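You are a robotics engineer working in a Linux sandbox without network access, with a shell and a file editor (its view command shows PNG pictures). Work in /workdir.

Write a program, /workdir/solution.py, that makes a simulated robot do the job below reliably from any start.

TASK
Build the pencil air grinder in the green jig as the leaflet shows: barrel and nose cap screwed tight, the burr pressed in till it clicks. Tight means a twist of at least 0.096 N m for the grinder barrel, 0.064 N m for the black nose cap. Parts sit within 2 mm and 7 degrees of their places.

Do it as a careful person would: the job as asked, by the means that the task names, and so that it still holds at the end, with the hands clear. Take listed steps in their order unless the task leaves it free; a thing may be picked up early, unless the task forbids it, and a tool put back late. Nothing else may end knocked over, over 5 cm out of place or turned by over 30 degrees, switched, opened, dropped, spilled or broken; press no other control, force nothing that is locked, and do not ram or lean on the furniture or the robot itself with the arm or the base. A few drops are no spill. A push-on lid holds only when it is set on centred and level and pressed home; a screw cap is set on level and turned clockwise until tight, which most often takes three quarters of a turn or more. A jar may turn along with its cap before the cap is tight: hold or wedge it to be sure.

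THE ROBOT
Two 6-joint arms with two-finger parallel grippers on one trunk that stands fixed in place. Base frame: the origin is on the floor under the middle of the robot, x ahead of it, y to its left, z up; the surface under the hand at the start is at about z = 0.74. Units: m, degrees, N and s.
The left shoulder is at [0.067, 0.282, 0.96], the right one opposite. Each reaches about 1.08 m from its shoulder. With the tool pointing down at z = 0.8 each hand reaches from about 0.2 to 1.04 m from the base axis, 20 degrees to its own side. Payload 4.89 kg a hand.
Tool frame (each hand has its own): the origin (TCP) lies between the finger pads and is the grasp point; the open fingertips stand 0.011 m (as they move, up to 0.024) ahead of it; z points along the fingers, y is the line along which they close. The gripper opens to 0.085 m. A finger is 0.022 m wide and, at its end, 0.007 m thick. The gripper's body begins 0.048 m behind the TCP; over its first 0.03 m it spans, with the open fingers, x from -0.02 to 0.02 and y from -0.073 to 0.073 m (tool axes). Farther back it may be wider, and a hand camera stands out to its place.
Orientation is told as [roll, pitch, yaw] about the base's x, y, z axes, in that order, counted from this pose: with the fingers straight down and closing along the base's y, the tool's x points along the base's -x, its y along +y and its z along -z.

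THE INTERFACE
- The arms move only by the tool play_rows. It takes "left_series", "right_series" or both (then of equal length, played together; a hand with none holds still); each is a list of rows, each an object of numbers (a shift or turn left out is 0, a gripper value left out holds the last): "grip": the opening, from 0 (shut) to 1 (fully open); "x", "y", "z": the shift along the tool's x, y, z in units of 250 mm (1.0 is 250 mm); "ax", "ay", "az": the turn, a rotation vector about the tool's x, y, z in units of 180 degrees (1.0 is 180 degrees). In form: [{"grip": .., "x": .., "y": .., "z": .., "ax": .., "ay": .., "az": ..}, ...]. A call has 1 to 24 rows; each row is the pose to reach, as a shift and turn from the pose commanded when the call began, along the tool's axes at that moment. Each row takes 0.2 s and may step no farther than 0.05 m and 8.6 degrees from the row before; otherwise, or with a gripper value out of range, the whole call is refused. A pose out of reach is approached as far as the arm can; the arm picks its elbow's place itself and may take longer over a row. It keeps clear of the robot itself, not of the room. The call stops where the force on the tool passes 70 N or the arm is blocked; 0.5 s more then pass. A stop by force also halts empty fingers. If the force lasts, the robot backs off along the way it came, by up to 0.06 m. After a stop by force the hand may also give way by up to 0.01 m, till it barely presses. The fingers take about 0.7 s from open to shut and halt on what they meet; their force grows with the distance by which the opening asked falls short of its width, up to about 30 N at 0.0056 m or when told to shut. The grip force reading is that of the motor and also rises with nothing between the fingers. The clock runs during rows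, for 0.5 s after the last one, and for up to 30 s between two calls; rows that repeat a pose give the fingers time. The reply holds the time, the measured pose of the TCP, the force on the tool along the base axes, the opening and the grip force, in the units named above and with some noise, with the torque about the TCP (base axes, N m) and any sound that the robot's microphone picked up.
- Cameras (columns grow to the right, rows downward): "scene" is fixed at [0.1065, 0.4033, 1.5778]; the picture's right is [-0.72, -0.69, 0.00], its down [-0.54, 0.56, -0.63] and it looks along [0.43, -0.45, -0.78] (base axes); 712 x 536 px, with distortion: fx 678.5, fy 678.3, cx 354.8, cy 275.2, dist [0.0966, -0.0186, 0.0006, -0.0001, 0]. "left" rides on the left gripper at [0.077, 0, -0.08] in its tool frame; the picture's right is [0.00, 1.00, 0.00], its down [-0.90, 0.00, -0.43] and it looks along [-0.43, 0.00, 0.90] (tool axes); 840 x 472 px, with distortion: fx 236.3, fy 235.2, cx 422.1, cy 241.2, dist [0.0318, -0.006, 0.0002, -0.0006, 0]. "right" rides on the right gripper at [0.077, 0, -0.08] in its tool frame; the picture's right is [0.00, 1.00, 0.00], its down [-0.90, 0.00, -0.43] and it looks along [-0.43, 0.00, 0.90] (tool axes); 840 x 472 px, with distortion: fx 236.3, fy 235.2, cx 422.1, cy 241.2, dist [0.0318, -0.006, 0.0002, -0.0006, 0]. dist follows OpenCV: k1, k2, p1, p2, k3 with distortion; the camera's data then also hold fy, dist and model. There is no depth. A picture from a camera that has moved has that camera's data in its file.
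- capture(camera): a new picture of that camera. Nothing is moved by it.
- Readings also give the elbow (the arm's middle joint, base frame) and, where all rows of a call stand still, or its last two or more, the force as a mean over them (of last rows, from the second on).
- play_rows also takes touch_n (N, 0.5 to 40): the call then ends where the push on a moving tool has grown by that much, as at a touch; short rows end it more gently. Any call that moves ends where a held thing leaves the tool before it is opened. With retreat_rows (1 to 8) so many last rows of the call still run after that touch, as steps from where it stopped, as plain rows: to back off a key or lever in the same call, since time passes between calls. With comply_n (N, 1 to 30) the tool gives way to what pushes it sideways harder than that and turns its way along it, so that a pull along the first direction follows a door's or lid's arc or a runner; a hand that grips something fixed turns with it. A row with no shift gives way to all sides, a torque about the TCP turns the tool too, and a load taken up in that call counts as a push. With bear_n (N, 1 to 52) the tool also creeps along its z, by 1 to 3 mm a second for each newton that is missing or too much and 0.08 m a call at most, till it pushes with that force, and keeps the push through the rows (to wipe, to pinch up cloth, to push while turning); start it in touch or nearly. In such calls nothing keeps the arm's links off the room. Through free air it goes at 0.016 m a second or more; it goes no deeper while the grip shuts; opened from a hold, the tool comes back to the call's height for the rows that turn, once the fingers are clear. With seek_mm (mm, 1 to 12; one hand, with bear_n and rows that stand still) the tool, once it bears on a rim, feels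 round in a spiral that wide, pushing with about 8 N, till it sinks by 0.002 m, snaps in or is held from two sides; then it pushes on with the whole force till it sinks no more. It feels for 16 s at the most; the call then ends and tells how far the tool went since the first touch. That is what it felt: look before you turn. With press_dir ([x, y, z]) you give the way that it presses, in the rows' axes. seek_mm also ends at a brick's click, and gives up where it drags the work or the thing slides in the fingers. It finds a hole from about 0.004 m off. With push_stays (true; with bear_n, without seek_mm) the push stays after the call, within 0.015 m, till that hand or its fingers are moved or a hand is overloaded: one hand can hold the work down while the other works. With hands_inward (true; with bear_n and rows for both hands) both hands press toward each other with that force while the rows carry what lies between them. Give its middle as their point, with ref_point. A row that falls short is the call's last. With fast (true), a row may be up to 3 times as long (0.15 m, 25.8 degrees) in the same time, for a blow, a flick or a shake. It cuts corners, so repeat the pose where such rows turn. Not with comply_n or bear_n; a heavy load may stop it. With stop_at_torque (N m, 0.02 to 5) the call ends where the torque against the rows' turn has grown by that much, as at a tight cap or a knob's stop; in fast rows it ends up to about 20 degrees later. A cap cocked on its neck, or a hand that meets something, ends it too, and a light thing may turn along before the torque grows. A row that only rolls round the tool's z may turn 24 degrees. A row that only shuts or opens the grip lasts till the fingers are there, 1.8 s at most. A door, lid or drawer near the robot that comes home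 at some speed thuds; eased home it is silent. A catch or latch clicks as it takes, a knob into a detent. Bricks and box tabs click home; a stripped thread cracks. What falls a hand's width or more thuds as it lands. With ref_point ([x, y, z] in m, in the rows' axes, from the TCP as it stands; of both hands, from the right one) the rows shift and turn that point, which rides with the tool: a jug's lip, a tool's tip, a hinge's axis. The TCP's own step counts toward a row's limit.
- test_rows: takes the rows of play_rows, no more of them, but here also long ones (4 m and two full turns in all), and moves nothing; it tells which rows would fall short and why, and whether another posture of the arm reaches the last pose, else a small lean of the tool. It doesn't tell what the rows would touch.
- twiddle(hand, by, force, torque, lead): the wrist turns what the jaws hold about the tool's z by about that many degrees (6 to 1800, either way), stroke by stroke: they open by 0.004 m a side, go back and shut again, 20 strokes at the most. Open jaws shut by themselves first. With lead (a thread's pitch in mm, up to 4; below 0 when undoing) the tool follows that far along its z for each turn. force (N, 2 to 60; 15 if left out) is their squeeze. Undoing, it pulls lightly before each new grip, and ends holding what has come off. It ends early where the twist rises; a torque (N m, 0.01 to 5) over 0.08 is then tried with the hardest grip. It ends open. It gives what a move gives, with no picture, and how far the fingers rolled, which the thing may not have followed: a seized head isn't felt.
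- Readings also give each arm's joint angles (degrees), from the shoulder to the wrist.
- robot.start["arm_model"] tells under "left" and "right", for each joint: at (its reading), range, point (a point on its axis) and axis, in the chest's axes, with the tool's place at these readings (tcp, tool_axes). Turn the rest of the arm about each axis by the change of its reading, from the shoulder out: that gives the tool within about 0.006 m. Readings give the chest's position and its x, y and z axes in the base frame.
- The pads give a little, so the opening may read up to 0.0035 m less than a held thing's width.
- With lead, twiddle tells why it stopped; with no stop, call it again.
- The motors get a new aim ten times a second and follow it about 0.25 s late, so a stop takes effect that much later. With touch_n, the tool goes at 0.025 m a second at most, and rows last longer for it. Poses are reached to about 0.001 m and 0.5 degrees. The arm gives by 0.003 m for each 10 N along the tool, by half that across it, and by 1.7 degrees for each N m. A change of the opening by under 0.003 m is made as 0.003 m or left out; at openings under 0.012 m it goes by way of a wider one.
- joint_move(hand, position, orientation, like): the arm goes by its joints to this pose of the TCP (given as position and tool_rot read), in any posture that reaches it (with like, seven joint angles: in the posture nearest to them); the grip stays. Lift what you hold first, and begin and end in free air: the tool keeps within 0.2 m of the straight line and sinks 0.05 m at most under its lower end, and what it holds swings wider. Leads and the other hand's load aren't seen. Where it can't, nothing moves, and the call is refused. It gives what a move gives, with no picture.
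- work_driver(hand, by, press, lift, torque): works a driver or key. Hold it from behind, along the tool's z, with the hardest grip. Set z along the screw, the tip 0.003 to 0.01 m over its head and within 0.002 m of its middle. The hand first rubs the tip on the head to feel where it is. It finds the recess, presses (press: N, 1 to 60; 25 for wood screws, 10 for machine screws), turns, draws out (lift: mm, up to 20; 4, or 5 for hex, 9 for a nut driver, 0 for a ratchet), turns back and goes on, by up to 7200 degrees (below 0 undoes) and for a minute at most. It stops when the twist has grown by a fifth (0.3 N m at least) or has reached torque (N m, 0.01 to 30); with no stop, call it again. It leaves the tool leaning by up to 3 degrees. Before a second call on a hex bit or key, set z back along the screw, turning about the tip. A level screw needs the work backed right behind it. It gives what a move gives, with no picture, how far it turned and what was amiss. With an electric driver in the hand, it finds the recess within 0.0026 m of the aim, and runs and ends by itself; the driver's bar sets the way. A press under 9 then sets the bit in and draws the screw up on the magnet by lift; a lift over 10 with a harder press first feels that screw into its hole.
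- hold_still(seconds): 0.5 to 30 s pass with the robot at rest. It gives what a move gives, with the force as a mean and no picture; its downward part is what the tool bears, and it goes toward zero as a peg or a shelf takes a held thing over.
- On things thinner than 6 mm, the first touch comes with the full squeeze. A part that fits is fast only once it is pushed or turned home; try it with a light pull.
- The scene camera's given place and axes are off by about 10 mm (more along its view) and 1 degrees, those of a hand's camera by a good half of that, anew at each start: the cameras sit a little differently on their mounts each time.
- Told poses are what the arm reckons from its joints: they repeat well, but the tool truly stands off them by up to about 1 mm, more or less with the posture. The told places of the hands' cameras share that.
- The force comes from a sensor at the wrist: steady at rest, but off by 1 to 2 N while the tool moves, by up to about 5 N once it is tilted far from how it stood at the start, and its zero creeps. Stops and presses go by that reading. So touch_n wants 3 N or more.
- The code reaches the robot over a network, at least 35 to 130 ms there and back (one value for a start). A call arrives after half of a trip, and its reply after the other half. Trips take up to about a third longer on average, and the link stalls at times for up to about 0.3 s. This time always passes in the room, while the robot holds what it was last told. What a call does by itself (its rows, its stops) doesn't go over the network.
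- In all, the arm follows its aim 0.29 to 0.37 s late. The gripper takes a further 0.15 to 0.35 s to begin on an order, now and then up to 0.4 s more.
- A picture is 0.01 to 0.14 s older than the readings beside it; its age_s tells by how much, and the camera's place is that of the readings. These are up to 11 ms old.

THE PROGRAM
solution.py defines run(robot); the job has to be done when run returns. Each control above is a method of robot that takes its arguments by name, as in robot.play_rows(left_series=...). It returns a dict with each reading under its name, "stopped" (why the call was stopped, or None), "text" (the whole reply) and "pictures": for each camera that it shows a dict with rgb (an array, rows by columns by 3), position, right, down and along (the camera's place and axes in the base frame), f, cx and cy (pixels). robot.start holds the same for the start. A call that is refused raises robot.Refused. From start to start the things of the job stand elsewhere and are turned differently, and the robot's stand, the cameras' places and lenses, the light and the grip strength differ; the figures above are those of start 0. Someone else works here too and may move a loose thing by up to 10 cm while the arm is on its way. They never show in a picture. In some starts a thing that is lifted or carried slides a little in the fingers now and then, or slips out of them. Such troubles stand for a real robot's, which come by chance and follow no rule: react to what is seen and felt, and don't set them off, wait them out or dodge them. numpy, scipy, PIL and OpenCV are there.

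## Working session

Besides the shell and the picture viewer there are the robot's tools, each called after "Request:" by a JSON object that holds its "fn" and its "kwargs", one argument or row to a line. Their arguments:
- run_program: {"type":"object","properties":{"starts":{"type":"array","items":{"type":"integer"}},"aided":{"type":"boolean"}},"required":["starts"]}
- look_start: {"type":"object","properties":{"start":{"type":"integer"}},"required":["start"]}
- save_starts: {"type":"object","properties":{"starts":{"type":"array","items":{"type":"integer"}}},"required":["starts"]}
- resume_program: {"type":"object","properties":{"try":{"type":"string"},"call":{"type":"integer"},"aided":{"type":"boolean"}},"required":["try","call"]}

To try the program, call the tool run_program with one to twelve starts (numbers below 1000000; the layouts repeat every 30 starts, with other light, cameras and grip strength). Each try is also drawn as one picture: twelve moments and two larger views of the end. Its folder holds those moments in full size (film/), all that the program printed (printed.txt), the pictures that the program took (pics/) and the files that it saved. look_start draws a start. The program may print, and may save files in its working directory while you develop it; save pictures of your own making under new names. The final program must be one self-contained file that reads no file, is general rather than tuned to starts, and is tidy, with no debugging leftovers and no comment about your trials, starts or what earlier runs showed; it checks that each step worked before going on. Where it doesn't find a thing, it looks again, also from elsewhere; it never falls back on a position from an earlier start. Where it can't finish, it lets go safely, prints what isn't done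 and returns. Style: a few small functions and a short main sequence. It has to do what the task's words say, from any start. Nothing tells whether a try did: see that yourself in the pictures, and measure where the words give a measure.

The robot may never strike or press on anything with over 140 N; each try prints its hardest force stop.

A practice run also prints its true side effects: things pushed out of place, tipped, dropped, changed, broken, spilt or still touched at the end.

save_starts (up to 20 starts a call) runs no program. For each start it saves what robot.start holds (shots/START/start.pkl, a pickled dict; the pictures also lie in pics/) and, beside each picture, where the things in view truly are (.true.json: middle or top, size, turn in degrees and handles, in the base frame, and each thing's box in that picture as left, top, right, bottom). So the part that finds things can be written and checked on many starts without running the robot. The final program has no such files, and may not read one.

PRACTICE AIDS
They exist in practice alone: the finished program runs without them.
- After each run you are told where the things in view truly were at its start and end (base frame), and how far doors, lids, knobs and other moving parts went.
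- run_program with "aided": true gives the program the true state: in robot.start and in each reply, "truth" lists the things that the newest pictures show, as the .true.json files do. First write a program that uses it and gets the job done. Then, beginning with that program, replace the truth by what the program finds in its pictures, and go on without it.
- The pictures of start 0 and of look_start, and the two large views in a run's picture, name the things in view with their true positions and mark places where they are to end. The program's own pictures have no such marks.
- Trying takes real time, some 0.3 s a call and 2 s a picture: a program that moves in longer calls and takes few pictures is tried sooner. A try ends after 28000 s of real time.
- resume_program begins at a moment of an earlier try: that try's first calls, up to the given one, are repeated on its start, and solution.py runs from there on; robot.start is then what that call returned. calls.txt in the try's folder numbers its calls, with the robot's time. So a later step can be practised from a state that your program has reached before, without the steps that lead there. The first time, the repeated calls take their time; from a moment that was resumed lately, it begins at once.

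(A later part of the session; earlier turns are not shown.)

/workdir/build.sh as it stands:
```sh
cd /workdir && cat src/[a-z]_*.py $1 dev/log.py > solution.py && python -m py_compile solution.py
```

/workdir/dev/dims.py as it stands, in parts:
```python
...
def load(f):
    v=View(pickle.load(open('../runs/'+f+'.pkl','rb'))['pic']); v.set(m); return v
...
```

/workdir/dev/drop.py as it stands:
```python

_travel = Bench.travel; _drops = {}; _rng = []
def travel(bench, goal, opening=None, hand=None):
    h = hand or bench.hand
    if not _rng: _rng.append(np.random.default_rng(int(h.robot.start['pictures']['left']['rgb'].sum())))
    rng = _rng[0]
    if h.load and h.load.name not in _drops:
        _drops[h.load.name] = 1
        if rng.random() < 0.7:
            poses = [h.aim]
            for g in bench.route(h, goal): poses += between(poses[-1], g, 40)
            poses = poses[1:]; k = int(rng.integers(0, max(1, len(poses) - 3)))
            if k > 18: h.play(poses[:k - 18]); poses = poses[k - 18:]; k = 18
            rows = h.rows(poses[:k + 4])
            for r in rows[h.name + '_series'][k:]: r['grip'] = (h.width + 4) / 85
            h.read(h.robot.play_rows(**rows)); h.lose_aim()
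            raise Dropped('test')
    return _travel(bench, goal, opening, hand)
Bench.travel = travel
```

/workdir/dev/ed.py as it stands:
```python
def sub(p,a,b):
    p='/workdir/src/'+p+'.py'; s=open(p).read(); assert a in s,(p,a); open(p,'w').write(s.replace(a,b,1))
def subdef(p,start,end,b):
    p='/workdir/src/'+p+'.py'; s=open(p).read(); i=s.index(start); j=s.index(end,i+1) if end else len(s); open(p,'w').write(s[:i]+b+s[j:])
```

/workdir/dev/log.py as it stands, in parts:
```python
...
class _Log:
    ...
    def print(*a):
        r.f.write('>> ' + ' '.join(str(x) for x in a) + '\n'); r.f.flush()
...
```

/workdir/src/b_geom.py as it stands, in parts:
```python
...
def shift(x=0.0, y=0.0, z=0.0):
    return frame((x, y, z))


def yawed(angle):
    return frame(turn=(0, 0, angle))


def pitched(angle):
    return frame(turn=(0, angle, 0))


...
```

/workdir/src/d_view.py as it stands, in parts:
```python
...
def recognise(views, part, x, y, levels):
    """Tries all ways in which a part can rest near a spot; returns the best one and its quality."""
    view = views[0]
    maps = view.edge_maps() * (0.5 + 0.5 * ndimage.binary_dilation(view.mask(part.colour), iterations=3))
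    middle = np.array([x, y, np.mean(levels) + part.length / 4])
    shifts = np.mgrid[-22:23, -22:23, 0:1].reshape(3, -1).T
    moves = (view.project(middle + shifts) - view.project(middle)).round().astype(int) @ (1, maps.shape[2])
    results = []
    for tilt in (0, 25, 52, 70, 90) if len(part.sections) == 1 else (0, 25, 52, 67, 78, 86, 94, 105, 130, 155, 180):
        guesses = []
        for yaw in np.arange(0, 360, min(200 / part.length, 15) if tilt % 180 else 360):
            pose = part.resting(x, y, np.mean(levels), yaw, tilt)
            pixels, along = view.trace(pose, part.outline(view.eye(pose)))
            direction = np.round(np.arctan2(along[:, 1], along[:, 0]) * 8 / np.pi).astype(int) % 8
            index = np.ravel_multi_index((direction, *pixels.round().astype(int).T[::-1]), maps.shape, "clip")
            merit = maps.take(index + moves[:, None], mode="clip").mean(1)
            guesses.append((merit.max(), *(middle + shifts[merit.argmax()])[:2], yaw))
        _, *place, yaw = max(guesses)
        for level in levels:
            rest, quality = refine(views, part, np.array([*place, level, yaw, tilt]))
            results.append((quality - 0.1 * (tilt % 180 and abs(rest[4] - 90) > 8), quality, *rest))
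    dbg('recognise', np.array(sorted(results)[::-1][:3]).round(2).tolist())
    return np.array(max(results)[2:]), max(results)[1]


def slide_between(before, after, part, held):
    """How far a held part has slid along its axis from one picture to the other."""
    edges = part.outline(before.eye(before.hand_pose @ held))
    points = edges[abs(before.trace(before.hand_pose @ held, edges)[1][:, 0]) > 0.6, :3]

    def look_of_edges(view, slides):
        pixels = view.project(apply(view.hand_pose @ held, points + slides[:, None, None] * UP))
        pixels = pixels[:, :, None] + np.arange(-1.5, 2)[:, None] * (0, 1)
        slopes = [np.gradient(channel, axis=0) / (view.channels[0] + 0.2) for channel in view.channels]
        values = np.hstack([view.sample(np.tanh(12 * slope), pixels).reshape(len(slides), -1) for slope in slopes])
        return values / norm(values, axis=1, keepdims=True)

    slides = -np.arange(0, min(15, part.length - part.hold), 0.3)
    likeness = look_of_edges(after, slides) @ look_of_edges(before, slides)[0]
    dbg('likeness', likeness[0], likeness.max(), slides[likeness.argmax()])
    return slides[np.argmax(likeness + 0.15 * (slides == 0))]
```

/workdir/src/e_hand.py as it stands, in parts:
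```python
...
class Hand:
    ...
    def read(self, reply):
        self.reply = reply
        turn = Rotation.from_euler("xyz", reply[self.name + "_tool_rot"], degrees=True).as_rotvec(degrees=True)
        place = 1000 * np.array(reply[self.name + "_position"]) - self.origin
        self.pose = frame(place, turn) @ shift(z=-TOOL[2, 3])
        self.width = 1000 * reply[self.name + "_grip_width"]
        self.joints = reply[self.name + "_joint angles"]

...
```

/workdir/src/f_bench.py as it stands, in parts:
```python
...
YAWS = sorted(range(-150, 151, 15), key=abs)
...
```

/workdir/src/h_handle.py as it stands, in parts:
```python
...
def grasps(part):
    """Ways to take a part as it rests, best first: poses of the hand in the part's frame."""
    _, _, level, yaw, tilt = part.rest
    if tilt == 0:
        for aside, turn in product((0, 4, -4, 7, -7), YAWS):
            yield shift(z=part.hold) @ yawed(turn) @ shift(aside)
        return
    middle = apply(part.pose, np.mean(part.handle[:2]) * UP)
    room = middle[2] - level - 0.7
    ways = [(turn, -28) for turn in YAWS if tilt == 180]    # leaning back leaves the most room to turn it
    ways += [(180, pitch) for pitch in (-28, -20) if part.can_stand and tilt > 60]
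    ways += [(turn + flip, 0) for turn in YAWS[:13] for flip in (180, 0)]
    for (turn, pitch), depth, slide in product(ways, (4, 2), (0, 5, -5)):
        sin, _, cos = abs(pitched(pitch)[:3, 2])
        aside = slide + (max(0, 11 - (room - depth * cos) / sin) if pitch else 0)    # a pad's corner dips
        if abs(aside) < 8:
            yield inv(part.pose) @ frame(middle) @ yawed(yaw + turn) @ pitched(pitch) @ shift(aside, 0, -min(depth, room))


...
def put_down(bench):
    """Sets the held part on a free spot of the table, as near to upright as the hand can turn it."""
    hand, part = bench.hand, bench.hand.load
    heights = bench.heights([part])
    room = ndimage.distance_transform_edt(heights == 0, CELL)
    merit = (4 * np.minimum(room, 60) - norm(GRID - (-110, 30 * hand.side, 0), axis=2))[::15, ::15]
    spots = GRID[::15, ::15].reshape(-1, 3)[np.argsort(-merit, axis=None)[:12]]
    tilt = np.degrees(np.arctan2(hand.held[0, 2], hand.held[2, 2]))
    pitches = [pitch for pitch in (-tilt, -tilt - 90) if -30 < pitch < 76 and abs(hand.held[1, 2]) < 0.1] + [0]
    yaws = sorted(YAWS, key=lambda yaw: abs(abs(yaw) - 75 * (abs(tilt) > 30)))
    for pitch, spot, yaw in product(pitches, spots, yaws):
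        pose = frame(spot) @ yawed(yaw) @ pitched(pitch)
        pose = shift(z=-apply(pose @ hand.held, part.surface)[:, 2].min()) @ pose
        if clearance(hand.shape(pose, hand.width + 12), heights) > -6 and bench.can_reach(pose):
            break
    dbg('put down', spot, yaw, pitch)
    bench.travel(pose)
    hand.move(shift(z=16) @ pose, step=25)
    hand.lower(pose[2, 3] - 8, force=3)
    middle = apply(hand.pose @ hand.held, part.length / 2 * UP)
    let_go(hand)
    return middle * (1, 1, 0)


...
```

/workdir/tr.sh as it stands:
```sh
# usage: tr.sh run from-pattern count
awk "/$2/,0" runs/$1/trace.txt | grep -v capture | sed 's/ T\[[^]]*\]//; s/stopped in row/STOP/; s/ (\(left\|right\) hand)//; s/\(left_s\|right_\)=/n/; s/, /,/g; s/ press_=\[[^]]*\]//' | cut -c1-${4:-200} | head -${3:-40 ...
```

View /workdir/pics/a.png

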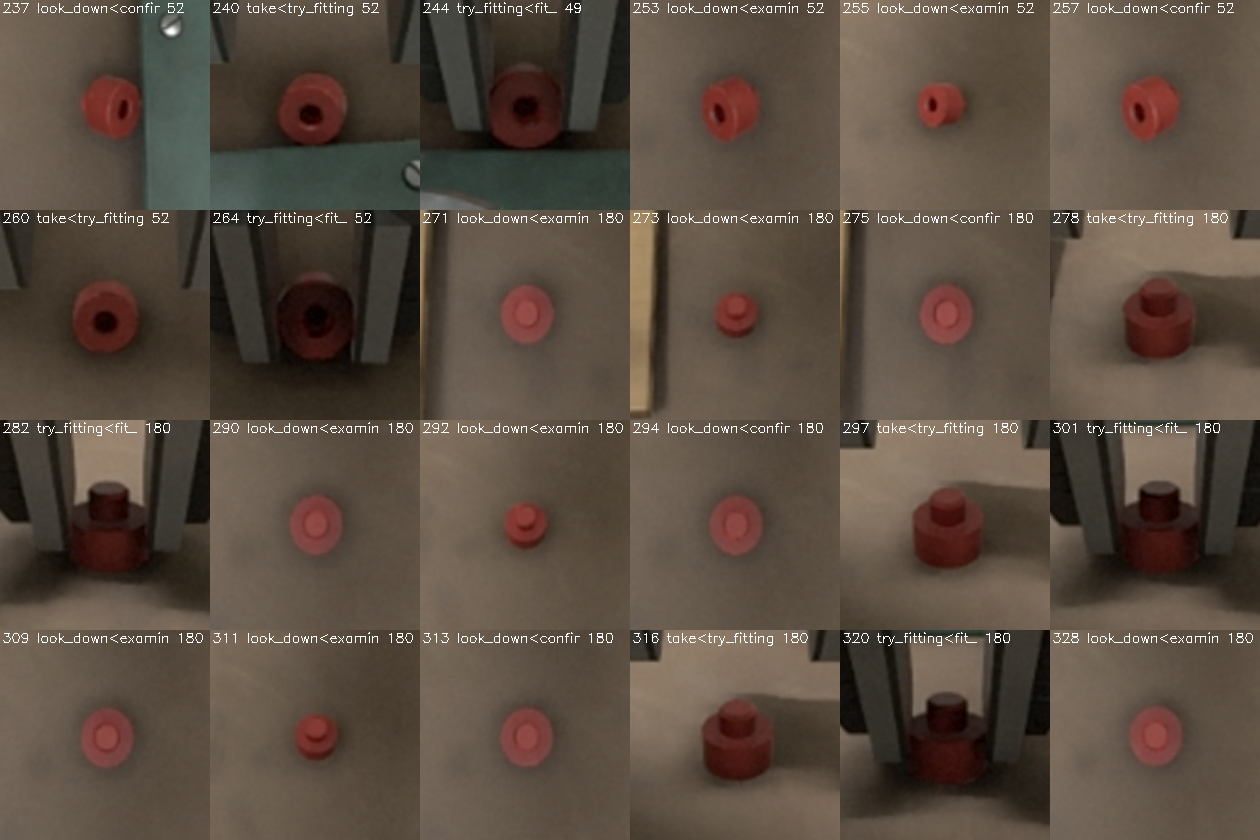

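```bash
cd /workdir && sh tr.sh 017_start71 '===== red' 12 170; grep recognise -A1 runs/017_start71/trace.txt | cut -c1-200; sh tr.sh 017_start66 '===== inlet' 200 170 | awk '/===== first/{exit} {print}'| grep '>> rec\|>> put\|>> held\|STOP\|CRAMP\|>>    truth-est' | cut -c1-150;  sh tr.sh 017_start67 '===== red' 60 170 | grep '>> rec\|>> put\|>> held\|STOP\|CRAMP\|>>    truth-est red' | cut -c1-150 | head -8
python - <<'E'
import pickle
l=pickle.load(open('/workdir/runs/017_start71/log.pkl','rb')); s=l[0][2]; print(s['arm_model']['left'], s['chest position'])
E
```

```text
>> ===== red end plate
#153  n6 t277.1 l [820.3,19.7,871.1] [0.1,0.1,0.0] F[-0.2,-0.4,0.0] w31.2 g0.1 
>> axis [ 0.75 -0.34] 0.77
>>    truth-est inlet stem [-0.7  0.5 -0.3] tilt 0 0.0 yaw 149.0
#155  n14 t281.1 l [879.1,67.5,871.0] [0.1,0.1,90.1] F[0.4,-0.3,-0.4] w31.2 g0.0 
>> confirm [-0.06 -0.25  0.    0.    0.  ] 1.0
>> Traceback (most recent call last):
  File "solution.py",line 1148,in run
    try: _run(r)
         ~~~~^^^
  File "solution.py",line 1104,in run
    fit_part(bench,part)
>> recognise [[0.67, 0.67, -68.84, 88.94, 0.0, 0.0, 0.0], [0.38, 0.38, -70.22, 90.23, 0.0, 0.0, 180.0], [0.19, 0.29, -69.85, 89.24, 0.0, 304.37, 159.35]]
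>>    truth-est inlet stem [-0.1  0.2  0. ] tilt 0 0.0 yaw 106.0
--
>> recognise [[0.87, 0.87, 125.1, -30.04, 0.0, 0.0, 0.0], [0.76, 0.86, 125.54, -29.54, 0.0, 225.58, 7.22], [0.39, 0.39, 124.36, -29.26, 0.0, 330.45, 96.26]]
>>    truth-est red end plate [-0.   0.2  0. ] tilt 0 0.0 yaw 10.0
>> CRAMPED 27.35
>>    truth-est inlet stem [ 0.4 -0.6 -0.5] tilt 95 93.03 yaw 80.0
>> held -0.03 -0.4 15.2
>> put down [-120  -30    0] -75 0
#76  n24 touch_=3 t165.8 r [427.3,-4.7,771.8] [-0.1,0.2,-74.7] F[0.4,1.0,0.2] w15.2 g26.0 STOP 18: touch
>> recognise [[0.6,0.6,-123.11,-20.6,0.0,285.12,92.52],[0.59,0.59,-123.13,-20.61,0.0,285.14,92.39],[0.59,0.59,-123.12,-20.57,0.0,285.13,92.51]]
>>    truth-est inlet stem [ 0.5 -0.7 -0.6] tilt 95 92.52 yaw 12.0
>>    truth-est inlet stem [ 0.3 -0.7 -0.5] tilt 95 93.72 yaw 12.0
>> held 0.28 0.36 15.2
>> put down [-120  -30    0] -75 64.52
#93  n24 t195.8 r [427.5,-5.7,899.3] [2.0,1.9,11.7] F[-0.3,0.3,-0.5] w0.0 g21.3 heard: thud | STOP 16: the held thing left the tool; the commanded pos
>> recognise [[0.66,0.66,-109.27,-11.62,0.0,41.73,95.29],[0.66,0.66,-109.27,-11.61,0.0,41.75,95.15],[0.66,0.66,-109.29,-11.62,0.0,41.76,95.12]]
>>    truth-est inlet stem [-0.3  0.3 -0.4] tilt 94 95.29 yaw -50.0
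>>    truth-est inlet stem [-0.2  0.4 -0.5] tilt 94 94.17 yaw -50.0
>> held -0.58 -0.06 15.2
>> put down [-120  -30    0] -75 0
#113  n24 touch_=3 t230.9 r [428.1,-4.6,769.9] [0.0,-0.2,-74.8] F[0.1,-0.3,0.4] w15.2 g25.1 STOP 19: touch
>> recognise [[0.6,0.6,-122.67,-17.54,0.0,284.94,95.08],[0.59,0.59,-122.56,-17.51,0.0,284.56,94.97],[0.56,0.56,-122.91,-17.45,0.0,285.45,96.63]]
>>    truth-est inlet stem [ 0.1 -0.7 -0.4] tilt 94 95.08 yaw -165.0
>>    truth-est inlet stem [ 0.6 -0.4 -0.5] tilt 94 93.4 yaw -165.0
>> held -0.12 -0.14 15.2
>> put down [-120  -30    0] -90 67.08
#133  n24 touch_=3 t271.5 r [427.6,-27.1,791.7] [0.0,67.3,-90.0] F[-0.4,1.2,2.6] w15.2 g25.4 STOP 19: touch
>> recognise [[0.68,0.68,-119.9,-28.72,0.0,0.0,0.0],[0.39,0.39,-121.96,-28.65,0.0,0.0,180.0],[0.28,0.28,-111.98,-38.51,0.0,300.93,94.18]]
>>    truth-est inlet stem [ 0.3  0.4 -0.2] tilt 0 0.0 yaw 11.0
>>    truth-est inlet stem [ 0.2  0.  -0.2] tilt 0 0.0 yaw 11.0
>> held -0.46 0.1 15.2
>>    truth-est inlet stem [ 0.1  0.1 -0. ] tilt 0 0.14 yaw 11.0
#155  n5 touch_=3 t308.0 r [548.1,25.3,834.7] [-0.1,-0.1,-0.2] F[-0.2,0.3,1.1] w15.2 g26.2 STOP 3: touch
#158  n4 touch_=3 t313.5 r [548.3,25.5,822.9] [-0.1,-0.3,27.9] F[0.3,0.1,0.2] w15.2 g26.0 STOP 4: touch
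>>    truth-est red end plate [ 0.2 -0.   0.1] tilt 0 0.63 yaw 72.0
>> held -0.12 -0.25 15.6
>> put down [-120  -30    0] 0 5.87
#206  n24 touch_=3 t372.1 l [630.3,-4.9,769.8] [-0.1,5.9,0.2] F[-0.1,-0.6,1.3] w15.6 g30.6 STOP 18: touch
>> recognise [[0.84,0.84,-119.44,-29.85,0.0,0.0,0.0],[0.79,0.89,-119.04,-30.04,0.0,156.8,4.92],[0.36,0.46,-118.69,-29.2,0.0,231.25,99.41]]
>>    truth-est red end plate [-0.1 -0.2  0.1] tilt 0 0.0 yaw 40.0
>>    truth-est red end plate [ 0.  -0.2  0.1] tilt 0 0.0 yaw 40.0
>> held 0.12 0.0 15.6
{'at': [-10.39, 10.39, 0.0, 95.5, 105.89, 89.99, -10.38], 'range': [[-170.0, 170.0], [-95.0, 112.0], [0.0, 0.0], [2.0, 164.0], [-66.0, 273.0], [-170.0, 170.0], [-175.0, 175.0]], 'point': [[0.06, 0.42, 0.0], [0.0849, 0.2843, 0.0], [0.0849, 0.2843, 0.0], [0.1366, 0.4269, 0.418], [0.5075, 0.495, 0.3107], [0.5304, 0.37, 0.3107], [0.6288, 0.3881, 0.2108]], 'axis': [[0.0, 0.0, -1.0], [-0.1804, 0.9836, 0.0], [0.0, 0.0, 0.0], [-0.1804, 0.9836, 0.0], [0.1804, -0.9836, 0.0], [0.9836, 0.1804, 0.0002], [-0.0002, 0.0001, 1.0]], 'slides': [False, False, False, False, False, False, False], 'tcp': [0.6288, 0.3881, 0.0687], 'tool_axes': [[-1.0, -0.0003, -0.0002], [-0.0003, 1.0, -0.0001], [0.0002, -0.0001, -1.0]]} [-0.0001, 0.0001, 0.9598]
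```

```bash
cd /workdir && python - <<'E'
exec(open('/workdir/dev/ed.py').read())
sub('h_handle',"""        for aside, turn in product((0, 4, -4, 7, -7), YAWS):
            yield shift(z=part.hold) @ yawed(turn) @ shift(aside)
""","""        for lean, aside, turn in product((0, -8, -20), (0, 4, -4, 7, -7), YAWS):    # leaning back adds reach
            yield shift(z=part.hold) @ yawed(turn) @ pitched(lean) @ shift(aside)
""")
sub('h_handle',"for pitch in (-tilt, -tilt - 90) if","for pitch in -tilt - np.array([0, 90, 102, 114]) if")
sub('d_view',"min(15, part.length - part.hold)","part.length - part.hold")
sub('d_view',"""            results.append((quality - 0.1 * (tilt % 180 and abs(rest[4] - 90) > 8), quality, *rest))
""","""            unlikely = np.interp(abs(rest[4] - 90), (8, 9, 70, 80), (0, 0.1, 0.1, 0.3)) if tilt % 180 else 0
            results.append((quality - unlikely, quality, *rest))
""")
E
sh build.sh dev/drop.py
```

```text
(no output)
```

Request:
{"fn": "run_program", "kwargs": {
  "starts": [41,44,37,45,57,47,51,52,53,54,55,56],
  "aided": true
}}

```text
start 41: the program ran to its end; ended at 497 s after 270 calls; force stops 0; side effects: none; picture: runs/018_start41/film.png
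truly, at the start (base frame, m): inlet stem middle [0.679, 0.114, 0.772], turned 106.0 degrees; green seal middle [0.7, 0.276, 0.763], turned -60.0 degrees; ribbed throttle sleeve middle [0.78, 0.258, 0.771], turned -60.0 degrees; green seal middle [0.755, 0.181, 0.763], turned -60.0 degrees; red end plate middle [0.873, -0.005, 0.747], turned 10.0 degrees; vaned rotor middle [0.807, 0.211, 0.793], turned -60.0 degrees; brass liner middle [0.752, 0.306, 0.775], turned -60.0 degrees; blue-sealed bearing middle [0.66, -0.121, 0.765], turned -124.0 degrees; white silencer middle [0.71, -0.154, 0.768], turned -124.0 degrees; grinder barrel middle [0.649, -0.245, 0.797], turned -124.0 degrees; black nose cap middle [0.599, -0.212, 0.769], turned -124.0 degrees; golden burr middle [0.63, -0.166, 0.772], turned -124.0 degrees; right parts board middle [0.655, -0.183, 0.752], turned -124.0 degrees; left parts board middle [0.754, 0.243, 0.752], turned -60.0 degrees
truly, at the end (base frame, m): inlet stem middle [0.748, 0.025, 0.788], turned 151.0 degrees; green seal middle [0.748, 0.025, 0.787], turned -63.0 degrees; ribbed throttle sleeve middle [0.748, 0.025, 0.799], turned 18.0 degrees; green seal middle [0.748, 0.025, 0.811], turned -158.0 degrees; red end plate middle [0.896, -0.058, 0.748], turned 54.0 degrees; vaned rotor middle [0.807, 0.211, 0.793], turned -60.0 degrees; brass liner middle [0.752, 0.306, 0.775], turned -60.0 degrees; blue-sealed bearing middle [0.66, -0.121, 0.765], turned -124.0 degrees; white silencer middle [0.71, -0.154, 0.768], turned -124.0 degrees; grinder barrel middle [0.649, -0.245, 0.797], turned -124.0 degrees; black nose cap middle [0.599, -0.212, 0.769], turned -124.0 degrees; golden burr middle [0.63, -0.166, 0.772], turned -124.0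 degrees; leaflet middle [1.01, -0.005, 0.873], turned -86.0 degrees; right parts board middle [0.655, -0.183, 0.752], turned -124.0 degrees; left parts board middle [0.754, 0.243, 0.752], turned -60.0 degrees

  File "solution.py", line 1105, in run
    fit_part(bench, part)
    ~~~~~~~~^^^^^^^^^^^^^
  File "solution.py", line 1084, in fit_part
    if try_fitting(bench, part):
       ~~~~~~~~~~~^^^^^^^^^^^^^
  File "solution.py", line 1065, in try_fitting
    if not take(bench, part):
           ~~~~^^^^^^^^^^^^^
  File "solution.py", line 867, in take
    grasp, opening = choose_grasp(bench, part)
                     ~~~~~~~~~~~~^^^^^^^^^^^^^
  File "solution.py", line 858, in choose_grasp
    raise Trouble(f"the {part.name} is out of reach")
<run_path>.Trouble: the red end plate is out of reach

real 661 cpu 34

start 44: the program ran to its end; ended at 1748 s after 846 calls; force stops 0; side effects: none; picture: runs/018_start44/film.png
truly, at the start (base frame, m): inlet stem middle [0.744, -0.121, 0.75], turned 72.0 degrees; green seal middle [0.568, 0.224, 0.763], turned -88.0 degrees; ribbed throttle sleeve middle [0.63, 0.171, 0.771], turned -88.0 degrees; green seal middle [0.572, 0.114, 0.763], turned -88.0 degrees; red end plate middle [0.703, 0.041, 0.747], turned -122.0 degrees; vaned rotor middle [0.632, 0.116, 0.793], turned -88.0 degrees; brass liner middle [0.628, 0.226, 0.775], turned -88.0 degrees; blue-sealed bearing middle [0.628, -0.164, 0.765], turned -76.0 degrees; white silencer middle [0.686, -0.15, 0.768], turned -76.0 degrees; grinder barrel middle [0.713, -0.256, 0.797], turned -76.0 degrees; black nose cap middle [0.655, -0.271, 0.769], turned -76.0 degrees; golden burr middle [0.641, -0.218, 0.772], turned -76.0 degrees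; right parts board middle [0.67, -0.21, 0.752], turned -76.0 degrees; left parts board middle [0.6, 0.17, 0.752], turned -88.0 degrees; leaflet middle [0.963, -0.036, 0.873], turned -104.0 degrees
truly, at the end (base frame, m): inlet stem middle [0.698, -0.025, 0.788], turned 88.0 degrees; green seal middle [0.698, -0.025, 0.787], turned -79.0 degrees; ribbed throttle sleeve middle [0.698, -0.025, 0.799], turned 111.0 degrees; green seal middle [0.698, -0.025, 0.811], turned 18.0 degrees; vaned rotor middle [0.698, -0.025, 0.861], turned -79.0 degrees; grinder barrel middle [0.698, -0.025, 0.85], turned -79.0 degrees; black nose cap middle [0.698, -0.025, 0.889], turned -84.0 degrees; golden burr middle [0.698, -0.025, 0.909], turned 68.0 degrees; left parts board middle [0.6, 0.17, 0.752], turned -88.0 degrees; right parts board middle [0.673, -0.199, 0.752], turned -74.0 degrees
real 2435 cpu 68

start 37: the program ran to its end; ended at 644 s after 379 calls; force stops 0; side effects: none; picture: runs/018_start37/film.png
truly, at the start (base frame, m): inlet stem middle [0.717, -0.046, 0.75], turned 57.0 degrees; green seal middle [0.561, 0.178, 0.763], turned -63.0 degrees; ribbed throttle sleeve middle [0.64, 0.156, 0.771], turned -63.0 degrees; green seal middle [0.611, 0.08, 0.763], turned -63.0 degrees; red end plate middle [0.834, 0.115, 0.747], turned 72.0 degrees; vaned rotor middle [0.665, 0.107, 0.793], turned -63.0 degrees; brass liner middle [0.615, 0.205, 0.775], turned -63.0 degrees; blue-sealed bearing middle [0.771, -0.121, 0.765], turned -122.0 degrees; white silencer middle [0.822, -0.154, 0.768], turned -122.0 degrees; grinder barrel middle [0.763, -0.246, 0.797], turned -122.0 degrees; black nose cap middle [0.712, -0.214, 0.769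], turned -122.0 degrees; golden burr middle [0.742, -0.168, 0.772], turned -122.0 degrees; right parts board middle [0.767, -0.184, 0.752], turned -122.0 degrees; left parts board middle [0.613, 0.142, 0.752], turned -63.0 degrees
truly, at the end (base frame, m): inlet stem middle [0.748, 0.025, 0.788], turned 27.0 degrees; green seal middle [0.749, 0.025, 0.787], turned -94.0 degrees; ribbed throttle sleeve middle [0.748, 0.025, 0.799], turned -81.0 degrees; green seal middle [0.748, 0.025, 0.811], turned -26.0 degrees; red end plate middle [0.748, 0.025, 0.822], turned -77.0 degrees; vaned rotor middle [0.658, 0.105, 0.793], turned -63.0 degrees; brass liner middle [0.615, 0.205, 0.775], turned -63.0 degrees; blue-sealed bearing middle [0.771, -0.121, 0.765], turned -122.0 degrees; white silencer middle [0.822, -0.154, 0.768], turned -122.0 degrees; grinder barrel middle [0.763, -0.246, 0.797], turned -122.0 degrees; black nose cap middle [0.712, -0.214, 0.769], turned -122.0 degrees; golden burr middle [0.742, -0.168, 0.772], turned -122.0 degrees; right parts board middle [0.767, -0.184, 0.752], turned -122.0 degrees; left parts board middle [0.613, 0.142, 0.752], turned -63.0 degrees
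(bench, part)
    ~~~~~~~~^^^^^^^^^^^^^
  File "solution.py", line 1084, in fit_part
    if try_fitting(bench, part):
       ~~~~~~~~~~~^^^^^^^^^^^^^
  File "solution.py", line 1065, in try_fitting
    if not take(bench, part):
           ~~~~^^^^^^^^^^^^^
  File "solution.py", line 865, in take
    top_view = locate(bench, part)
  File "solution.py", line 802, in locate
    search(bench, part, part.rest[:2])
    ~~~~~~^^^^^^^^^^^^^^^^^^^^^^^^^^^^
  File "solution.py", line 778, in search
    raise Trouble(f"the {part.name} is not to be found")
<run_path>.Trouble: the rotor is not to be found

real 805 cpu 41

start 45: the program ran to its end; ended at 864 s after 476 calls; force stops 0; side effects: none; picture: runs/018_start45/film.png
truly, at the start (base frame, m): inlet stem middle [0.747, 0.128, 0.754], turned -91.0 degrees; green seal middle [0.679, 0.283, 0.763], turned -82.0 degrees; ribbed throttle sleeve middle [0.746, 0.237, 0.771], turned -82.0 degrees; green seal middle [0.694, 0.174, 0.763], turned -82.0 degrees; red end plate middle [0.812, 0.343, 0.747], turned 137.0 degrees; vaned rotor middle [0.754, 0.182, 0.793], turned -82.0 degrees; brass liner middle [0.739, 0.291, 0.775], turned -82.0 degrees; blue-sealed bearing middle [0.701, -0.124, 0.765], turned -101.0 degrees; white silencer middle [0.76, -0.136, 0.768], turned -101.0 degrees; grinder barrel middle [0.739, -0.244, 0.797], turned -101.0 degrees; black nose cap middle [0.68, -0.232, 0.769], turned -101.0 degrees; golden burr middle [0.691, -0.178, 0.772], turned -101.0 degrees; right parts board middle [0.72, -0.184, 0.752], turned -101.0 degrees; left parts board middle [0.716, 0.233, 0.752], turned -82.0 degrees; leaflet middle [0.951, -0.06, 0.873], turned -99.0 degrees
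truly, at the end (base frame, m): inlet stem middle [0.748, 0.025, 0.788], turned 32.0 degrees; green seal middle [0.748, 0.025, 0.787], turned -105.0 degrees; ribbed throttle sleeve middle [0.748, 0.025, 0.799], turned 116.0 degrees; green seal middle [0.748, 0.025, 0.811], turned -74.0 degrees; red end plate middle [0.748, 0.024, 0.822], turned 159.0 degrees; vaned rotor middle [0.748, 0.024, 0.861], turned -80.0 degrees; brass liner middle [0.748, 0.024, 0.843], turned -19.0 degrees; blue-sealed bearing middle [0.732, -0.021, 0.752], turned -158.0 degrees; white silencer middle [0.76, -0.136, 0.768], turned -101.0 degrees; grinder barrel middle [0.739, -0.244, 0.797], turned -101.0 degrees; black nose cap middle [0.68, -0.232, 0.769], turned -101.0 degrees; golden burr middle [0.691, -0.178, 0.772], turned -101.0 degrees; left parts board middle [0.717, 0.233, 0.752], turned -82.0 degrees
pped('test')
<run_path>.Dropped: test

During handling of the above exception, another exception occurred:

Traceback (most recent call last):
  File "solution.py", line 1168, in run
    try: _run(r)
         ~~~~^^^
  File "solution.py", line 1105, in run
    fit_part(bench, part)
    ~~~~~~~~^^^^^^^^^^^^^
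  File "solution.py", line 1089, in fit_part
    search(bench, part, bench.hand.pose[:2, 3])
    ~~~~~~^^^^^^^^^^^^^^^^^^^^^^^^^^^^^^^^^^^^^
  File "solution.py", line 778, in search
    raise Trouble(f"the {part.name} is not to be found")
<run_path>.Trouble: the bearing is not to be found

real 1098 cpu 40

start 57: the program ran to its end; ended at 435 s after 208 calls; force stops 0; side effects: none; picture: runs/018_start57/film.png
truly, at the start (base frame, m): inlet stem middle [0.841, -0.027, 0.75], turned -94.0 degrees; green seal middle [0.624, 0.188, 0.763], turned -71.0 degrees; ribbed throttle sleeve middle [0.699, 0.156, 0.771], turned -71.0 degrees; green seal middle [0.66, 0.084, 0.763], turned -71.0 degrees; red end plate middle [0.822, 0.16, 0.747], turned 153.0 degrees; vaned rotor middle [0.716, 0.104, 0.793], turned -71.0 degrees; brass liner middle [0.681, 0.208, 0.775], turned -71.0 degrees; blue-sealed bearing middle [0.677, -0.16, 0.765], turned -120.0 degrees; white silencer middle [0.729, -0.191, 0.768], turned -120.0 degrees; grinder barrel middle [0.674, -0.286, 0.797], turned -120.0 degrees; black nose cap middle [0.622, -0.255, 0.769], turned -120.0 degrees; golden burr middle [0.65, -0.208, 0.772], turned -120.0 degrees; left parts board middle [0.67, 0.146, 0.752], turned -71.0 degrees; right parts board middle [0.675, -0.223, 0.752], turned -120.0 degrees
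truly, at the end (base frame, m): inlet stem middle [0.748, -0.025, 0.788], turned -88.0 degrees; green seal middle [0.748, -0.025, 0.787], turned -71.0 degrees; ribbed throttle sleeve middle [0.717, 0.104, 0.762], turned -63.0 degrees; green seal middle [0.66, 0.084, 0.763], turned -71.0 degrees; red end plate middle [0.822, 0.16, 0.747], turned 153.0 degrees; vaned rotor middle [0.716, 0.104, 0.793], turned -73.0 degrees; brass liner middle [0.681, 0.208, 0.775], turned -71.0 degrees; blue-sealed bearing middle [0.677, -0.16, 0.765], turned -120.0 degrees; white silencer middle [0.729, -0.191, 0.768], turned -120.0 degrees; grinder barrel middle [0.674, -0.286, 0.797], turned -120.0 degrees; black nose cap middle [0.622, -0.255, 0.769], turned -120.0 degrees; golden burr middle [0.65, -0.208, 0.772], turned -120.0 degrees; right parts board middle [0.675, -0.223, 0.752], turned -120.0 degrees
st')
<run_path>.Dropped: test

During handling of the above exception, another exception occurred:

Traceback (most recent call last):
  File "solution.py", line 1168, in run
    try: _run(r)
         ~~~~^^^
  File "solution.py", line 1105, in run
    fit_part(bench, part)
    ~~~~~~~~^^^^^^^^^^^^^
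  File "solution.py", line 1089, in fit_part
    search(bench, part, bench.hand.pose[:2, 3])
    ~~~~~~^^^^^^^^^^^^^^^^^^^^^^^^^^^^^^^^^^^^^
  File "solution.py", line 778, in search
    raise Trouble(f"the {part.name} is not to be found")
<run_path>.Trouble: the throttle sleeve is not to be found

real 545 cpu 31

start 47: the program ran to its end; ended at 617 s after 355 calls; force stops 0; side effects: none; picture: runs/018_start47/film.png
truly, at the start (base frame, m): inlet stem middle [0.553, 0.073, 0.78], turned 160.0 degrees; green seal middle [0.428, 0.304, 0.763], turned -121.0 degrees; ribbed throttle sleeve middle [0.45, 0.226, 0.771], turned -121.0 degrees; green seal middle [0.371, 0.21, 0.763], turned -121.0 degrees; red end plate middle [0.46, -0.02, 0.747], turned 23.0 degrees; vaned rotor middle [0.422, 0.179, 0.793], turned -121.0 degrees; brass liner middle [0.479, 0.273, 0.775], turned -121.0 degrees; blue-sealed bearing middle [0.414, -0.169, 0.765], turned -53.0 degrees; white silencer middle [0.462, -0.133, 0.768], turned -53.0 degrees; grinder barrel middle [0.529, -0.22, 0.797], turned -53.0 degrees; black nose cap middle [0.481, -0.257, 0.769], turned -53.0 degrees; golden burr middle [0.448, -0.213, 0.772], turned -53.0 degrees; right parts board middle [0.472, -0.195, 0.752], turned -53.0 degrees; leaflet middle [0.827, -0.007, 0.873], turned -94.0 degrees; left parts board middle [0.425, 0.242, 0.752], turned -121.0 degrees
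truly, at the end (base frame, m): inlet stem middle [0.548, 0.025, 0.788], turned -147.0 degrees; green seal middle [0.548, 0.025, 0.787], turned -120.0 degrees; ribbed throttle sleeve middle [0.548, 0.025, 0.799], turned -81.0 degrees; green seal middle [0.548, 0.025, 0.811], turned -113.0 degrees; red end plate middle [0.429, 0.052, 0.748], turned -167.0 degrees; vaned rotor middle [0.422, 0.179, 0.793], turned -121.0 degrees; brass liner middle [0.479, 0.273, 0.775], turned -121.0 degrees; blue-sealed bearing middle [0.414, -0.169, 0.765], turned -53.0 degrees; white silencer middle [0.462, -0.133, 0.768], turned -53.0 degrees; grinder barrel middle [0.529, -0.22, 0.797], turned -53.0 degrees; black nose cap middle [0.481, -0.257, 0.769], turned -53.0 degrees; golden burr middle [0.448, -0.213, 0.772], turned -53.0 degrees; left parts board middle [0.425, 0.242, 0.752], turned -121.0 degrees; right parts board middle [0.472, -0.195, 0.752], turned -53.0 degrees; leaflet middle [0.827, -0.007, 0.873], turned -94.0 degrees
Traceback (most recent call last):
  File "solution.py", line 1168, in run
    try: _run(r)
         ~~~~^^^
  File "solution.py", line 1105, in run
    fit_part(bench, part)
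    ~~~~~~~~^^^^^^^^^^^^^
  File "solution.py", line 1091, in fit_part
    raise Trouble(f"the {part.name} would not go in")
<run_path>.Trouble: the red end plate would not go in

real 791 cpu 32

start 51: the program ran to its end; ended at 1610 s after 799 calls; force stops 0; side effects: none; picture: runs/018_start51/film.png
truly, at the start (base frame, m): inlet stem middle [0.725, -0.216, 0.772], turned 123.0 degrees; green seal middle [0.524, 0.271, 0.763], turned -105.0 degrees; ribbed throttle sleeve middle [0.568, 0.202, 0.771], turned -105.0 degrees; green seal middle [0.496, 0.164, 0.763], turned -105.0 degrees; red end plate middle [0.616, 0.358, 0.747], turned -37.0 degrees; vaned rotor middle [0.554, 0.149, 0.793], turned -105.0 degrees; brass liner middle [0.582, 0.256, 0.775], turned -105.0 degrees; blue-sealed bearing middle [0.553, -0.118, 0.765], turned -63.0 degrees; white silencer middle [0.607, -0.091, 0.768], turned -63.0 degrees; grinder barrel middle [0.656, -0.189, 0.797], turned -63.0 degrees; black nose cap middle [0.603, -0.216, 0.769], turned -63.0 degrees; golden burr middle [0.578, -0.167, 0.772], turned -63.0 degrees; left parts board middle [0.539, 0.21, 0.752], turned -105.0 degrees; leaflet middle [0.865, 0.151, 0.873], turned -97.0 degrees; right parts board middle [0.605, -0.154, 0.752], turned -63.0 degrees
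truly, at the end (base frame, m): inlet stem middle [0.598, 0.025, 0.788], turned 148.0 degrees; green seal middle [0.598, 0.025, 0.787], turned -71.0 degrees; ribbed throttle sleeve middle [0.598, 0.025, 0.799], turned 13.0 degrees; green seal middle [0.598, 0.025, 0.811], turned -82.0 degrees; vaned rotor middle [0.598, 0.025, 0.861], turned -49.0 degrees; grinder barrel middle [0.598, 0.025, 0.85], turned 57.0 degrees; black nose cap middle [0.598, 0.025, 0.889], turned -129.0 degrees; golden burr middle [0.598, 0.025, 0.909], turned 102.0 degrees; left parts board middle [0.539, 0.21, 0.752], turned -105.0 degrees; right parts board middle [0.605, -0.154, 0.752], turned -63.0 degrees
real 2387 cpu 71

start 52: the program ran to its end; ended at 1146 s after 562 calls; force stops 0; side effects: none; picture: runs/018_start52/film.png
truly, at the start (base frame, m): inlet stem middle [0.488, -0.045, 0.772], turned -153.0 degrees; green seal middle [0.591, 0.29, 0.763], turned -120.0 degrees; ribbed throttle sleeve middle [0.616, 0.212, 0.771], turned -120.0 degrees; green seal middle [0.536, 0.194, 0.763], turned -120.0 degrees; red end plate middle [0.549, 0.052, 0.747], turned 79.0 degrees; vaned rotor middle [0.588, 0.164, 0.793], turned -120.0 degrees; brass liner middle [0.643, 0.26, 0.775], turned -120.0 degrees; blue-sealed bearing middle [0.515, -0.115, 0.765], turned -90.0 degrees; white silencer middle [0.575, -0.115, 0.768], turned -90.0 degrees; grinder barrel middle [0.576, -0.225, 0.797], turned -90.0 degrees; black nose cap middle [0.516, -0.225, 0.769], turned -90.0 degrees; golden burr middle [0.515, -0.17, 0.772], turned -90.0 degrees; left parts board middle [0.589, 0.227, 0.752], turned -120.0 degrees; right parts board middle [0.545, -0.17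, 0.752], turned -90.0 degrees; leaflet middle [0.863, 0.035, 0.873], turned -108.0 degrees
truly, at the end (base frame, m): inlet stem middle [0.598, 0.025, 0.788], turned -152.0 degrees; green seal middle [0.598, 0.025, 0.787], turned -126.0 degrees; ribbed throttle sleeve middle [0.598, 0.025, 0.799], turned 102.0 degrees; green seal middle [0.598, 0.025, 0.811], turned -172.0 degrees; red end plate middle [0.598, 0.025, 0.822], turned 57.0 degrees; vaned rotor middle [0.598, 0.025, 0.861], turned -108.0 degrees; brass liner middle [0.598, 0.025, 0.843], turned -6.0 degrees; blue-sealed bearing middle [0.598, 0.025, 0.861], turned -94.0 degrees; white silencer middle [0.598, 0.025, 0.872], turned 176.0 degrees; grinder barrel middle [0.598, 0.025, 0.85], turned -11.0 degrees; black nose cap middle [0.598, 0.025, 0.889], turned -89.0 degrees; golden burr middle [0.598, 0.025, 0.909], turned -68.0 degrees; left parts board middle [0.589, 0.227, 0.752], turned -120.0 degrees; right parts board middle [0.545, -0.17, 0.752], turned -89.0 degrees
real 1799 cpu 47

start 53: the program ran to its end; ended at 499 s after 258 calls; force stops 0; side effects: none; picture: runs/018_start53/film.png
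truly, at the start (base frame, m): inlet stem middle [0.521, -0.166, 0.772], turned 174.0 degrees; green seal middle [0.514, 0.246, 0.763], turned -118.0 degrees; ribbed throttle sleeve middle [0.541, 0.17, 0.771], turned -118.0 degrees; green seal middle [0.462, 0.15, 0.763], turned -118.0 degrees; red end plate middle [0.592, 0.002, 0.747], turned -37.0 degrees; vaned rotor middle [0.515, 0.121, 0.793], turned -118.0 degrees; brass liner middle [0.567, 0.218, 0.775], turned -118.0 degrees; blue-sealed bearing middle [0.579, -0.086, 0.765], turned -87.0 degrees; white silencer middle [0.639, -0.083, 0.768], turned -87.0 degrees; grinder barrel middle [0.645, -0.193, 0.797], turned -87.0 degrees; black nose cap middle [0.585, -0.196, 0.769], turned -87.0 degrees; golden burr middle [0.582, -0.141, 0.772], turned -87.0 degrees; leaflet middle [0.84, 0.116, 0.873], turned -93.0 degrees; right parts board middle [0.612, -0.14, 0.752], turned -87.0 degrees; left parts board middle [0.515, 0.184, 0.752], turned -118.0 degrees
truly, at the end (base frame, m): inlet stem middle [0.531, -0.016, 0.75], turned -168.0 degrees; green seal middle [0.514, 0.246, 0.763], turned -118.0 degrees; ribbed throttle sleeve middle [0.541, 0.17, 0.771], turned -118.0 degrees; green seal middle [0.462, 0.15, 0.763], turned -118.0 degrees; red end plate middle [0.592, 0.002, 0.747], turned -37.0 degrees; vaned rotor middle [0.515, 0.121, 0.793], turned -118.0 degrees; brass liner middle [0.567, 0.218, 0.775], turned -118.0 degrees; blue-sealed bearing middle [0.579, -0.086, 0.765], turned -87.0 degrees; white silencer middle [0.639, -0.083, 0.768], turned -87.0 degrees; grinder barrel middle [0.645, -0.193, 0.797], turned -87.0 degrees; black nose cap middle [0.585, -0.196, 0.769], turned -87.0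 degrees; golden burr middle [0.582, -0.141, 0.772], turned -87.0 degrees; right parts board middle [0.612, -0.14, 0.752], turned -87.0 degrees; left parts board middle [0.515, 0.184, 0.752], turned -118.0 degrees; leaflet middle [0.84, 0.116, 0.873], turned -93.0 degrees
Traceback (most recent call last):
  File "solution.py", line 1168, in run
    try: _run(r)
         ~~~~^^^
  File "solution.py", line 1105, in run
    fit_part(bench, part)
    ~~~~~~~~^^^^^^^^^^^^^
  File "solution.py", line 1091, in fit_part
    raise Trouble(f"the {part.name} would not go in")
<run_path>.Trouble: the inlet stem would not go in

real 656 cpu 55

start 54: the program ran to its end; ended at 485 s after 267 calls; force stops 0; side effects: none; picture: runs/018_start54/film.png
truly, at the start (base frame, m): inlet stem middle [0.675, -0.203, 0.772], turned -152.0 degrees; green seal middle [0.636, 0.279, 0.763], turned -119.0 degrees; ribbed throttle sleeve middle [0.662, 0.201, 0.771], turned -119.0 degrees; green seal middle [0.582, 0.182, 0.763], turned -119.0 degrees; red end plate middle [0.518, -0.04, 0.747], turned -56.0 degrees; vaned rotor middle [0.635, 0.153, 0.793], turned -119.0 degrees; brass liner middle [0.688, 0.25, 0.775], turned -119.0 degrees; blue-sealed bearing middle [0.44, -0.182, 0.765], turned -83.0 degrees; white silencer middle [0.499, -0.174, 0.768], turned -83.0 degrees; grinder barrel middle [0.513, -0.283, 0.797], turned -83.0 degrees; black nose cap middle [0.454, -0.291, 0.769], turned -83.0 degrees; golden burr middle [0.447, -0.236, 0.772], turned -83.0 degrees; right parts board middle [0.476, -0.232, 0.752], turned -83.0 degrees; left parts board middle [0.635, 0.216, 0.752], turned -119.0 degrees; leaflet middle [0.854, -0.141, 0.873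], turned -88.0 degrees
truly, at the end (base frame, m): inlet stem middle [0.598, -0.025, 0.788], turned -152.0 degrees; green seal middle [0.598, -0.025, 0.787], turned -164.0 degrees; ribbed throttle sleeve middle [0.598, -0.025, 0.799], turned -26.0 degrees; green seal middle [0.598, -0.025, 0.811], turned -28.0 degrees; red end plate middle [0.598, -0.025, 0.822], turned -57.0 degrees; vaned rotor middle [0.629, 0.15, 0.793], turned -119.0 degrees; brass liner middle [0.688, 0.25, 0.775], turned -119.0 degrees; blue-sealed bearing middle [0.44, -0.182, 0.765], turned -83.0 degrees; white silencer middle [0.499, -0.174, 0.768], turned -83.0 degrees; grinder barrel middle [0.513, -0.283, 0.797], turned -83.0 degrees; black nose cap middle [0.454, -0.291, 0.769], turned -83.0 degrees; golden burr middle [0.447, -0.236, 0.772], turned -83.0 degrees; right parts board middle [0.476, -0.232, 0.752], turned -83.0 degrees; left parts board middle [0.635, 0.216, 0.752], turned -119.0 degrees; leaflet middle [0.854, -0.141, 0.873], turned -88.0 degrees
(bench, part)
    ~~~~~~~~^^^^^^^^^^^^^
  File "solution.py", line 1084, in fit_part
    if try_fitting(bench, part):
       ~~~~~~~~~~~^^^^^^^^^^^^^
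  File "solution.py", line 1065, in try_fitting
    if not take(bench, part):
           ~~~~^^^^^^^^^^^^^
  File "solution.py", line 865, in take
    top_view = locate(bench, part)
  File "solution.py", line 802, in locate
    search(bench, part, part.rest[:2])
    ~~~~~~^^^^^^^^^^^^^^^^^^^^^^^^^^^^
  File "solution.py", line 778, in search
    raise Trouble(f"the {part.name} is not to be found")
<run_path>.Trouble: the rotor is not to be found

real 651 cpu 28

start 55: the program ran to its end; ended at 849 s after 462 calls; force stops 1, the hardest at 70 N; side effects: none; picture: runs/018_start55/film.png
truly, at the start (base frame, m): inlet stem middle [0.536, -0.1, 0.772], turned 170.0 degrees; green seal middle [0.553, 0.272, 0.763], turned -97.0 degrees; ribbed throttle sleeve middle [0.606, 0.21, 0.771], turned -97.0 degrees; green seal middle [0.54, 0.162, 0.763], turned -97.0 degrees; red end plate middle [0.504, 0.088, 0.747], turned 38.0 degrees; vaned rotor middle [0.6, 0.155, 0.793], turned -97.0 degrees; brass liner middle [0.613, 0.265, 0.775], turned -97.0 degrees; blue-sealed bearing middle [0.475, -0.233, 0.765], turned -58.0 degrees; white silencer middle [0.526, -0.202, 0.768], turned -58.0 degrees; grinder barrel middle [0.584, -0.295, 0.797], turned -58.0 degrees; black nose cap middle [0.533, -0.327, 0.769], turned -58.0 degrees; golden burr middle [0.504, -0.28, 0.772], turned -58.0 degrees; right parts board middle [0.529, -0.264, 0.752], turned -58.0 degrees; left parts board middle [0.577, 0.213, 0.752], turned -97.0 degrees; leaflet middle [0.828, 0.042, 0.873], turned -78.0 degrees
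truly, at the end (base frame, m): inlet stem middle [0.598, -0.025, 0.788], turned 92.0 degrees; green seal middle [0.598, -0.025, 0.787], turned -135.0 degrees; ribbed throttle sleeve middle [0.598, -0.025, 0.799], turned 176.0 degrees; green seal middle [0.598, -0.025, 0.811], turned 100.0 degrees; red end plate middle [0.598, -0.025, 0.822], turned -46.0 degrees; vaned rotor middle [0.598, -0.025, 0.861], turned -108.0 degrees; brass liner middle [0.598, -0.025, 0.843], turned -108.0 degrees; blue-sealed bearing middle [0.478, -0.057, 0.744], turned 158.0 degrees; white silencer middle [0.526, -0.202, 0.768], turned -58.0 degrees; grinder barrel middle [0.584, -0.295, 0.797], turned -58.0 degrees; black nose cap middle [0.533, -0.327, 0.769], turned -58.0 degrees; golden burr middle [0.504, -0.28, 0.772], turned -58.0 degrees; left parts board middle [0.577, 0.213, 0.752], turned -97.0 degrees; leaflet middle [0.828, 0.042, 0.873], turned -78.0 degrees; right parts board middle [0.529, -0.264, 0.752], turned -58.0 degrees
, in run
    try: _run(r)
         ~~~~^^^
  File "solution.py", line 1105, in run
    fit_part(bench, part)
    ~~~~~~~~^^^^^^^^^^^^^
  File "solution.py", line 1084, in fit_part
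    if try_fitting(bench, part):
       ~~~~~~~~~~~^^^^^^^^^^^^^
  File "solution.py", line 1076, in try_fitting
    set_aside(bench)
    ~~~~~~~~~^^^^^^^
  File "solution.py", line 928, in set_aside
    search(bench, part, place[:2])
    ~~~~~~^^^^^^^^^^^^^^^^^^^^^^^^
  File "solution.py", line 778, in search
    raise Trouble(f"the {part.name} is not to be found")
<run_path>.Trouble: the bearing is not to be found

real 1078 cpu 44

start 56: the program ran to its end; ended at 386 s after 200 calls; force stops 0; side effects: none; picture: runs/018_start56/film.png
truly, at the start (base frame, m): inlet stem middle [0.505, -0.201, 0.772], turned 35.0 degrees; green seal middle [0.465, 0.099, 0.763], turned -58.0 degrees; ribbed throttle sleeve middle [0.545, 0.084, 0.771], turned -58.0 degrees; green seal middle [0.523, 0.006, 0.763], turned -58.0 degrees; red end plate middle [0.487, 0.224, 0.747], turned 37.0 degrees; vaned rotor middle [0.574, 0.037, 0.793], turned -58.0 degrees; brass liner middle [0.516, 0.131, 0.775], turned -58.0 degrees; blue-sealed bearing middle [0.574, -0.181, 0.765], turned -91.0 degrees; white silencer middle [0.634, -0.182, 0.768], turned -91.0 degrees; grinder barrel middle [0.631, -0.292, 0.797], turned -91.0 degrees; black nose cap middle [0.571, -0.291, 0.769], turned -91.0 degrees; golden burr middle [0.572, -0.236, 0.772], turned -91.0 degrees; left parts board middle [0.519, 0.068, 0.752], turned -58.0 degrees; right parts board middle [0.602, -0.237, 0.752], turned -91.0 degrees; leaflet middle [0.808, -0.005, 0.873], turned -96.0 degrees
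truly, at the end (base frame, m): inlet stem middle [0.598, -0.075, 0.788], turned 34.0 degrees; green seal middle [0.598, -0.075, 0.787], turned -87.0 degrees; ribbed throttle sleeve middle [0.55, 0.018, 0.762], turned 65.0 degrees; green seal middle [0.523, 0.006, 0.763], turned -58.0 degrees; red end plate middle [0.487, 0.224, 0.747], turned 37.0 degrees; vaned rotor middle [0.574, 0.037, 0.793], turned -58.0 degrees; brass liner middle [0.516, 0.131, 0.775], turned -58.0 degrees; blue-sealed bearing middle [0.574, -0.181, 0.765], turned -91.0 degrees; white silencer middle [0.634, -0.182, 0.768], turned -91.0 degrees; grinder barrel middle [0.631, -0.292, 0.797], turned -91.0 degrees; black nose cap middle [0.571, -0.291, 0.769], turned -91.0 degrees; golden burr middle [0.572, -0.236, 0.772], turned -91.0 degrees; right parts board middle [0.602, -0.237, 0.752], turned -91.0 degrees; left parts board middle [0.519, 0.068, 0.752], turned -58.0 degrees
st')
<run_path>.Dropped: test

During handling of the above exception, another exception occurred:

Traceback (most recent call last):
  File "solution.py", line 1168, in run
    try: _run(r)
         ~~~~^^^
  File "solution.py", line 1105, in run
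    fit_part(bench, part)
    ~~~~~~~~^^^^^^^^^^^^^
  File "solution.py", line 1089, in fit_part
    search(bench, part, bench.hand.pose[:2, 3])
    ~~~~~~^^^^^^^^^^^^^^^^^^^^^^^^^^^^^^^^^^^^^
  File "solution.py", line 778, in search
    raise Trouble(f"the {part.name} is not to be found")
<run_path>.Trouble: the throttle sleeve is not to be found

real 460 cpu 25
```

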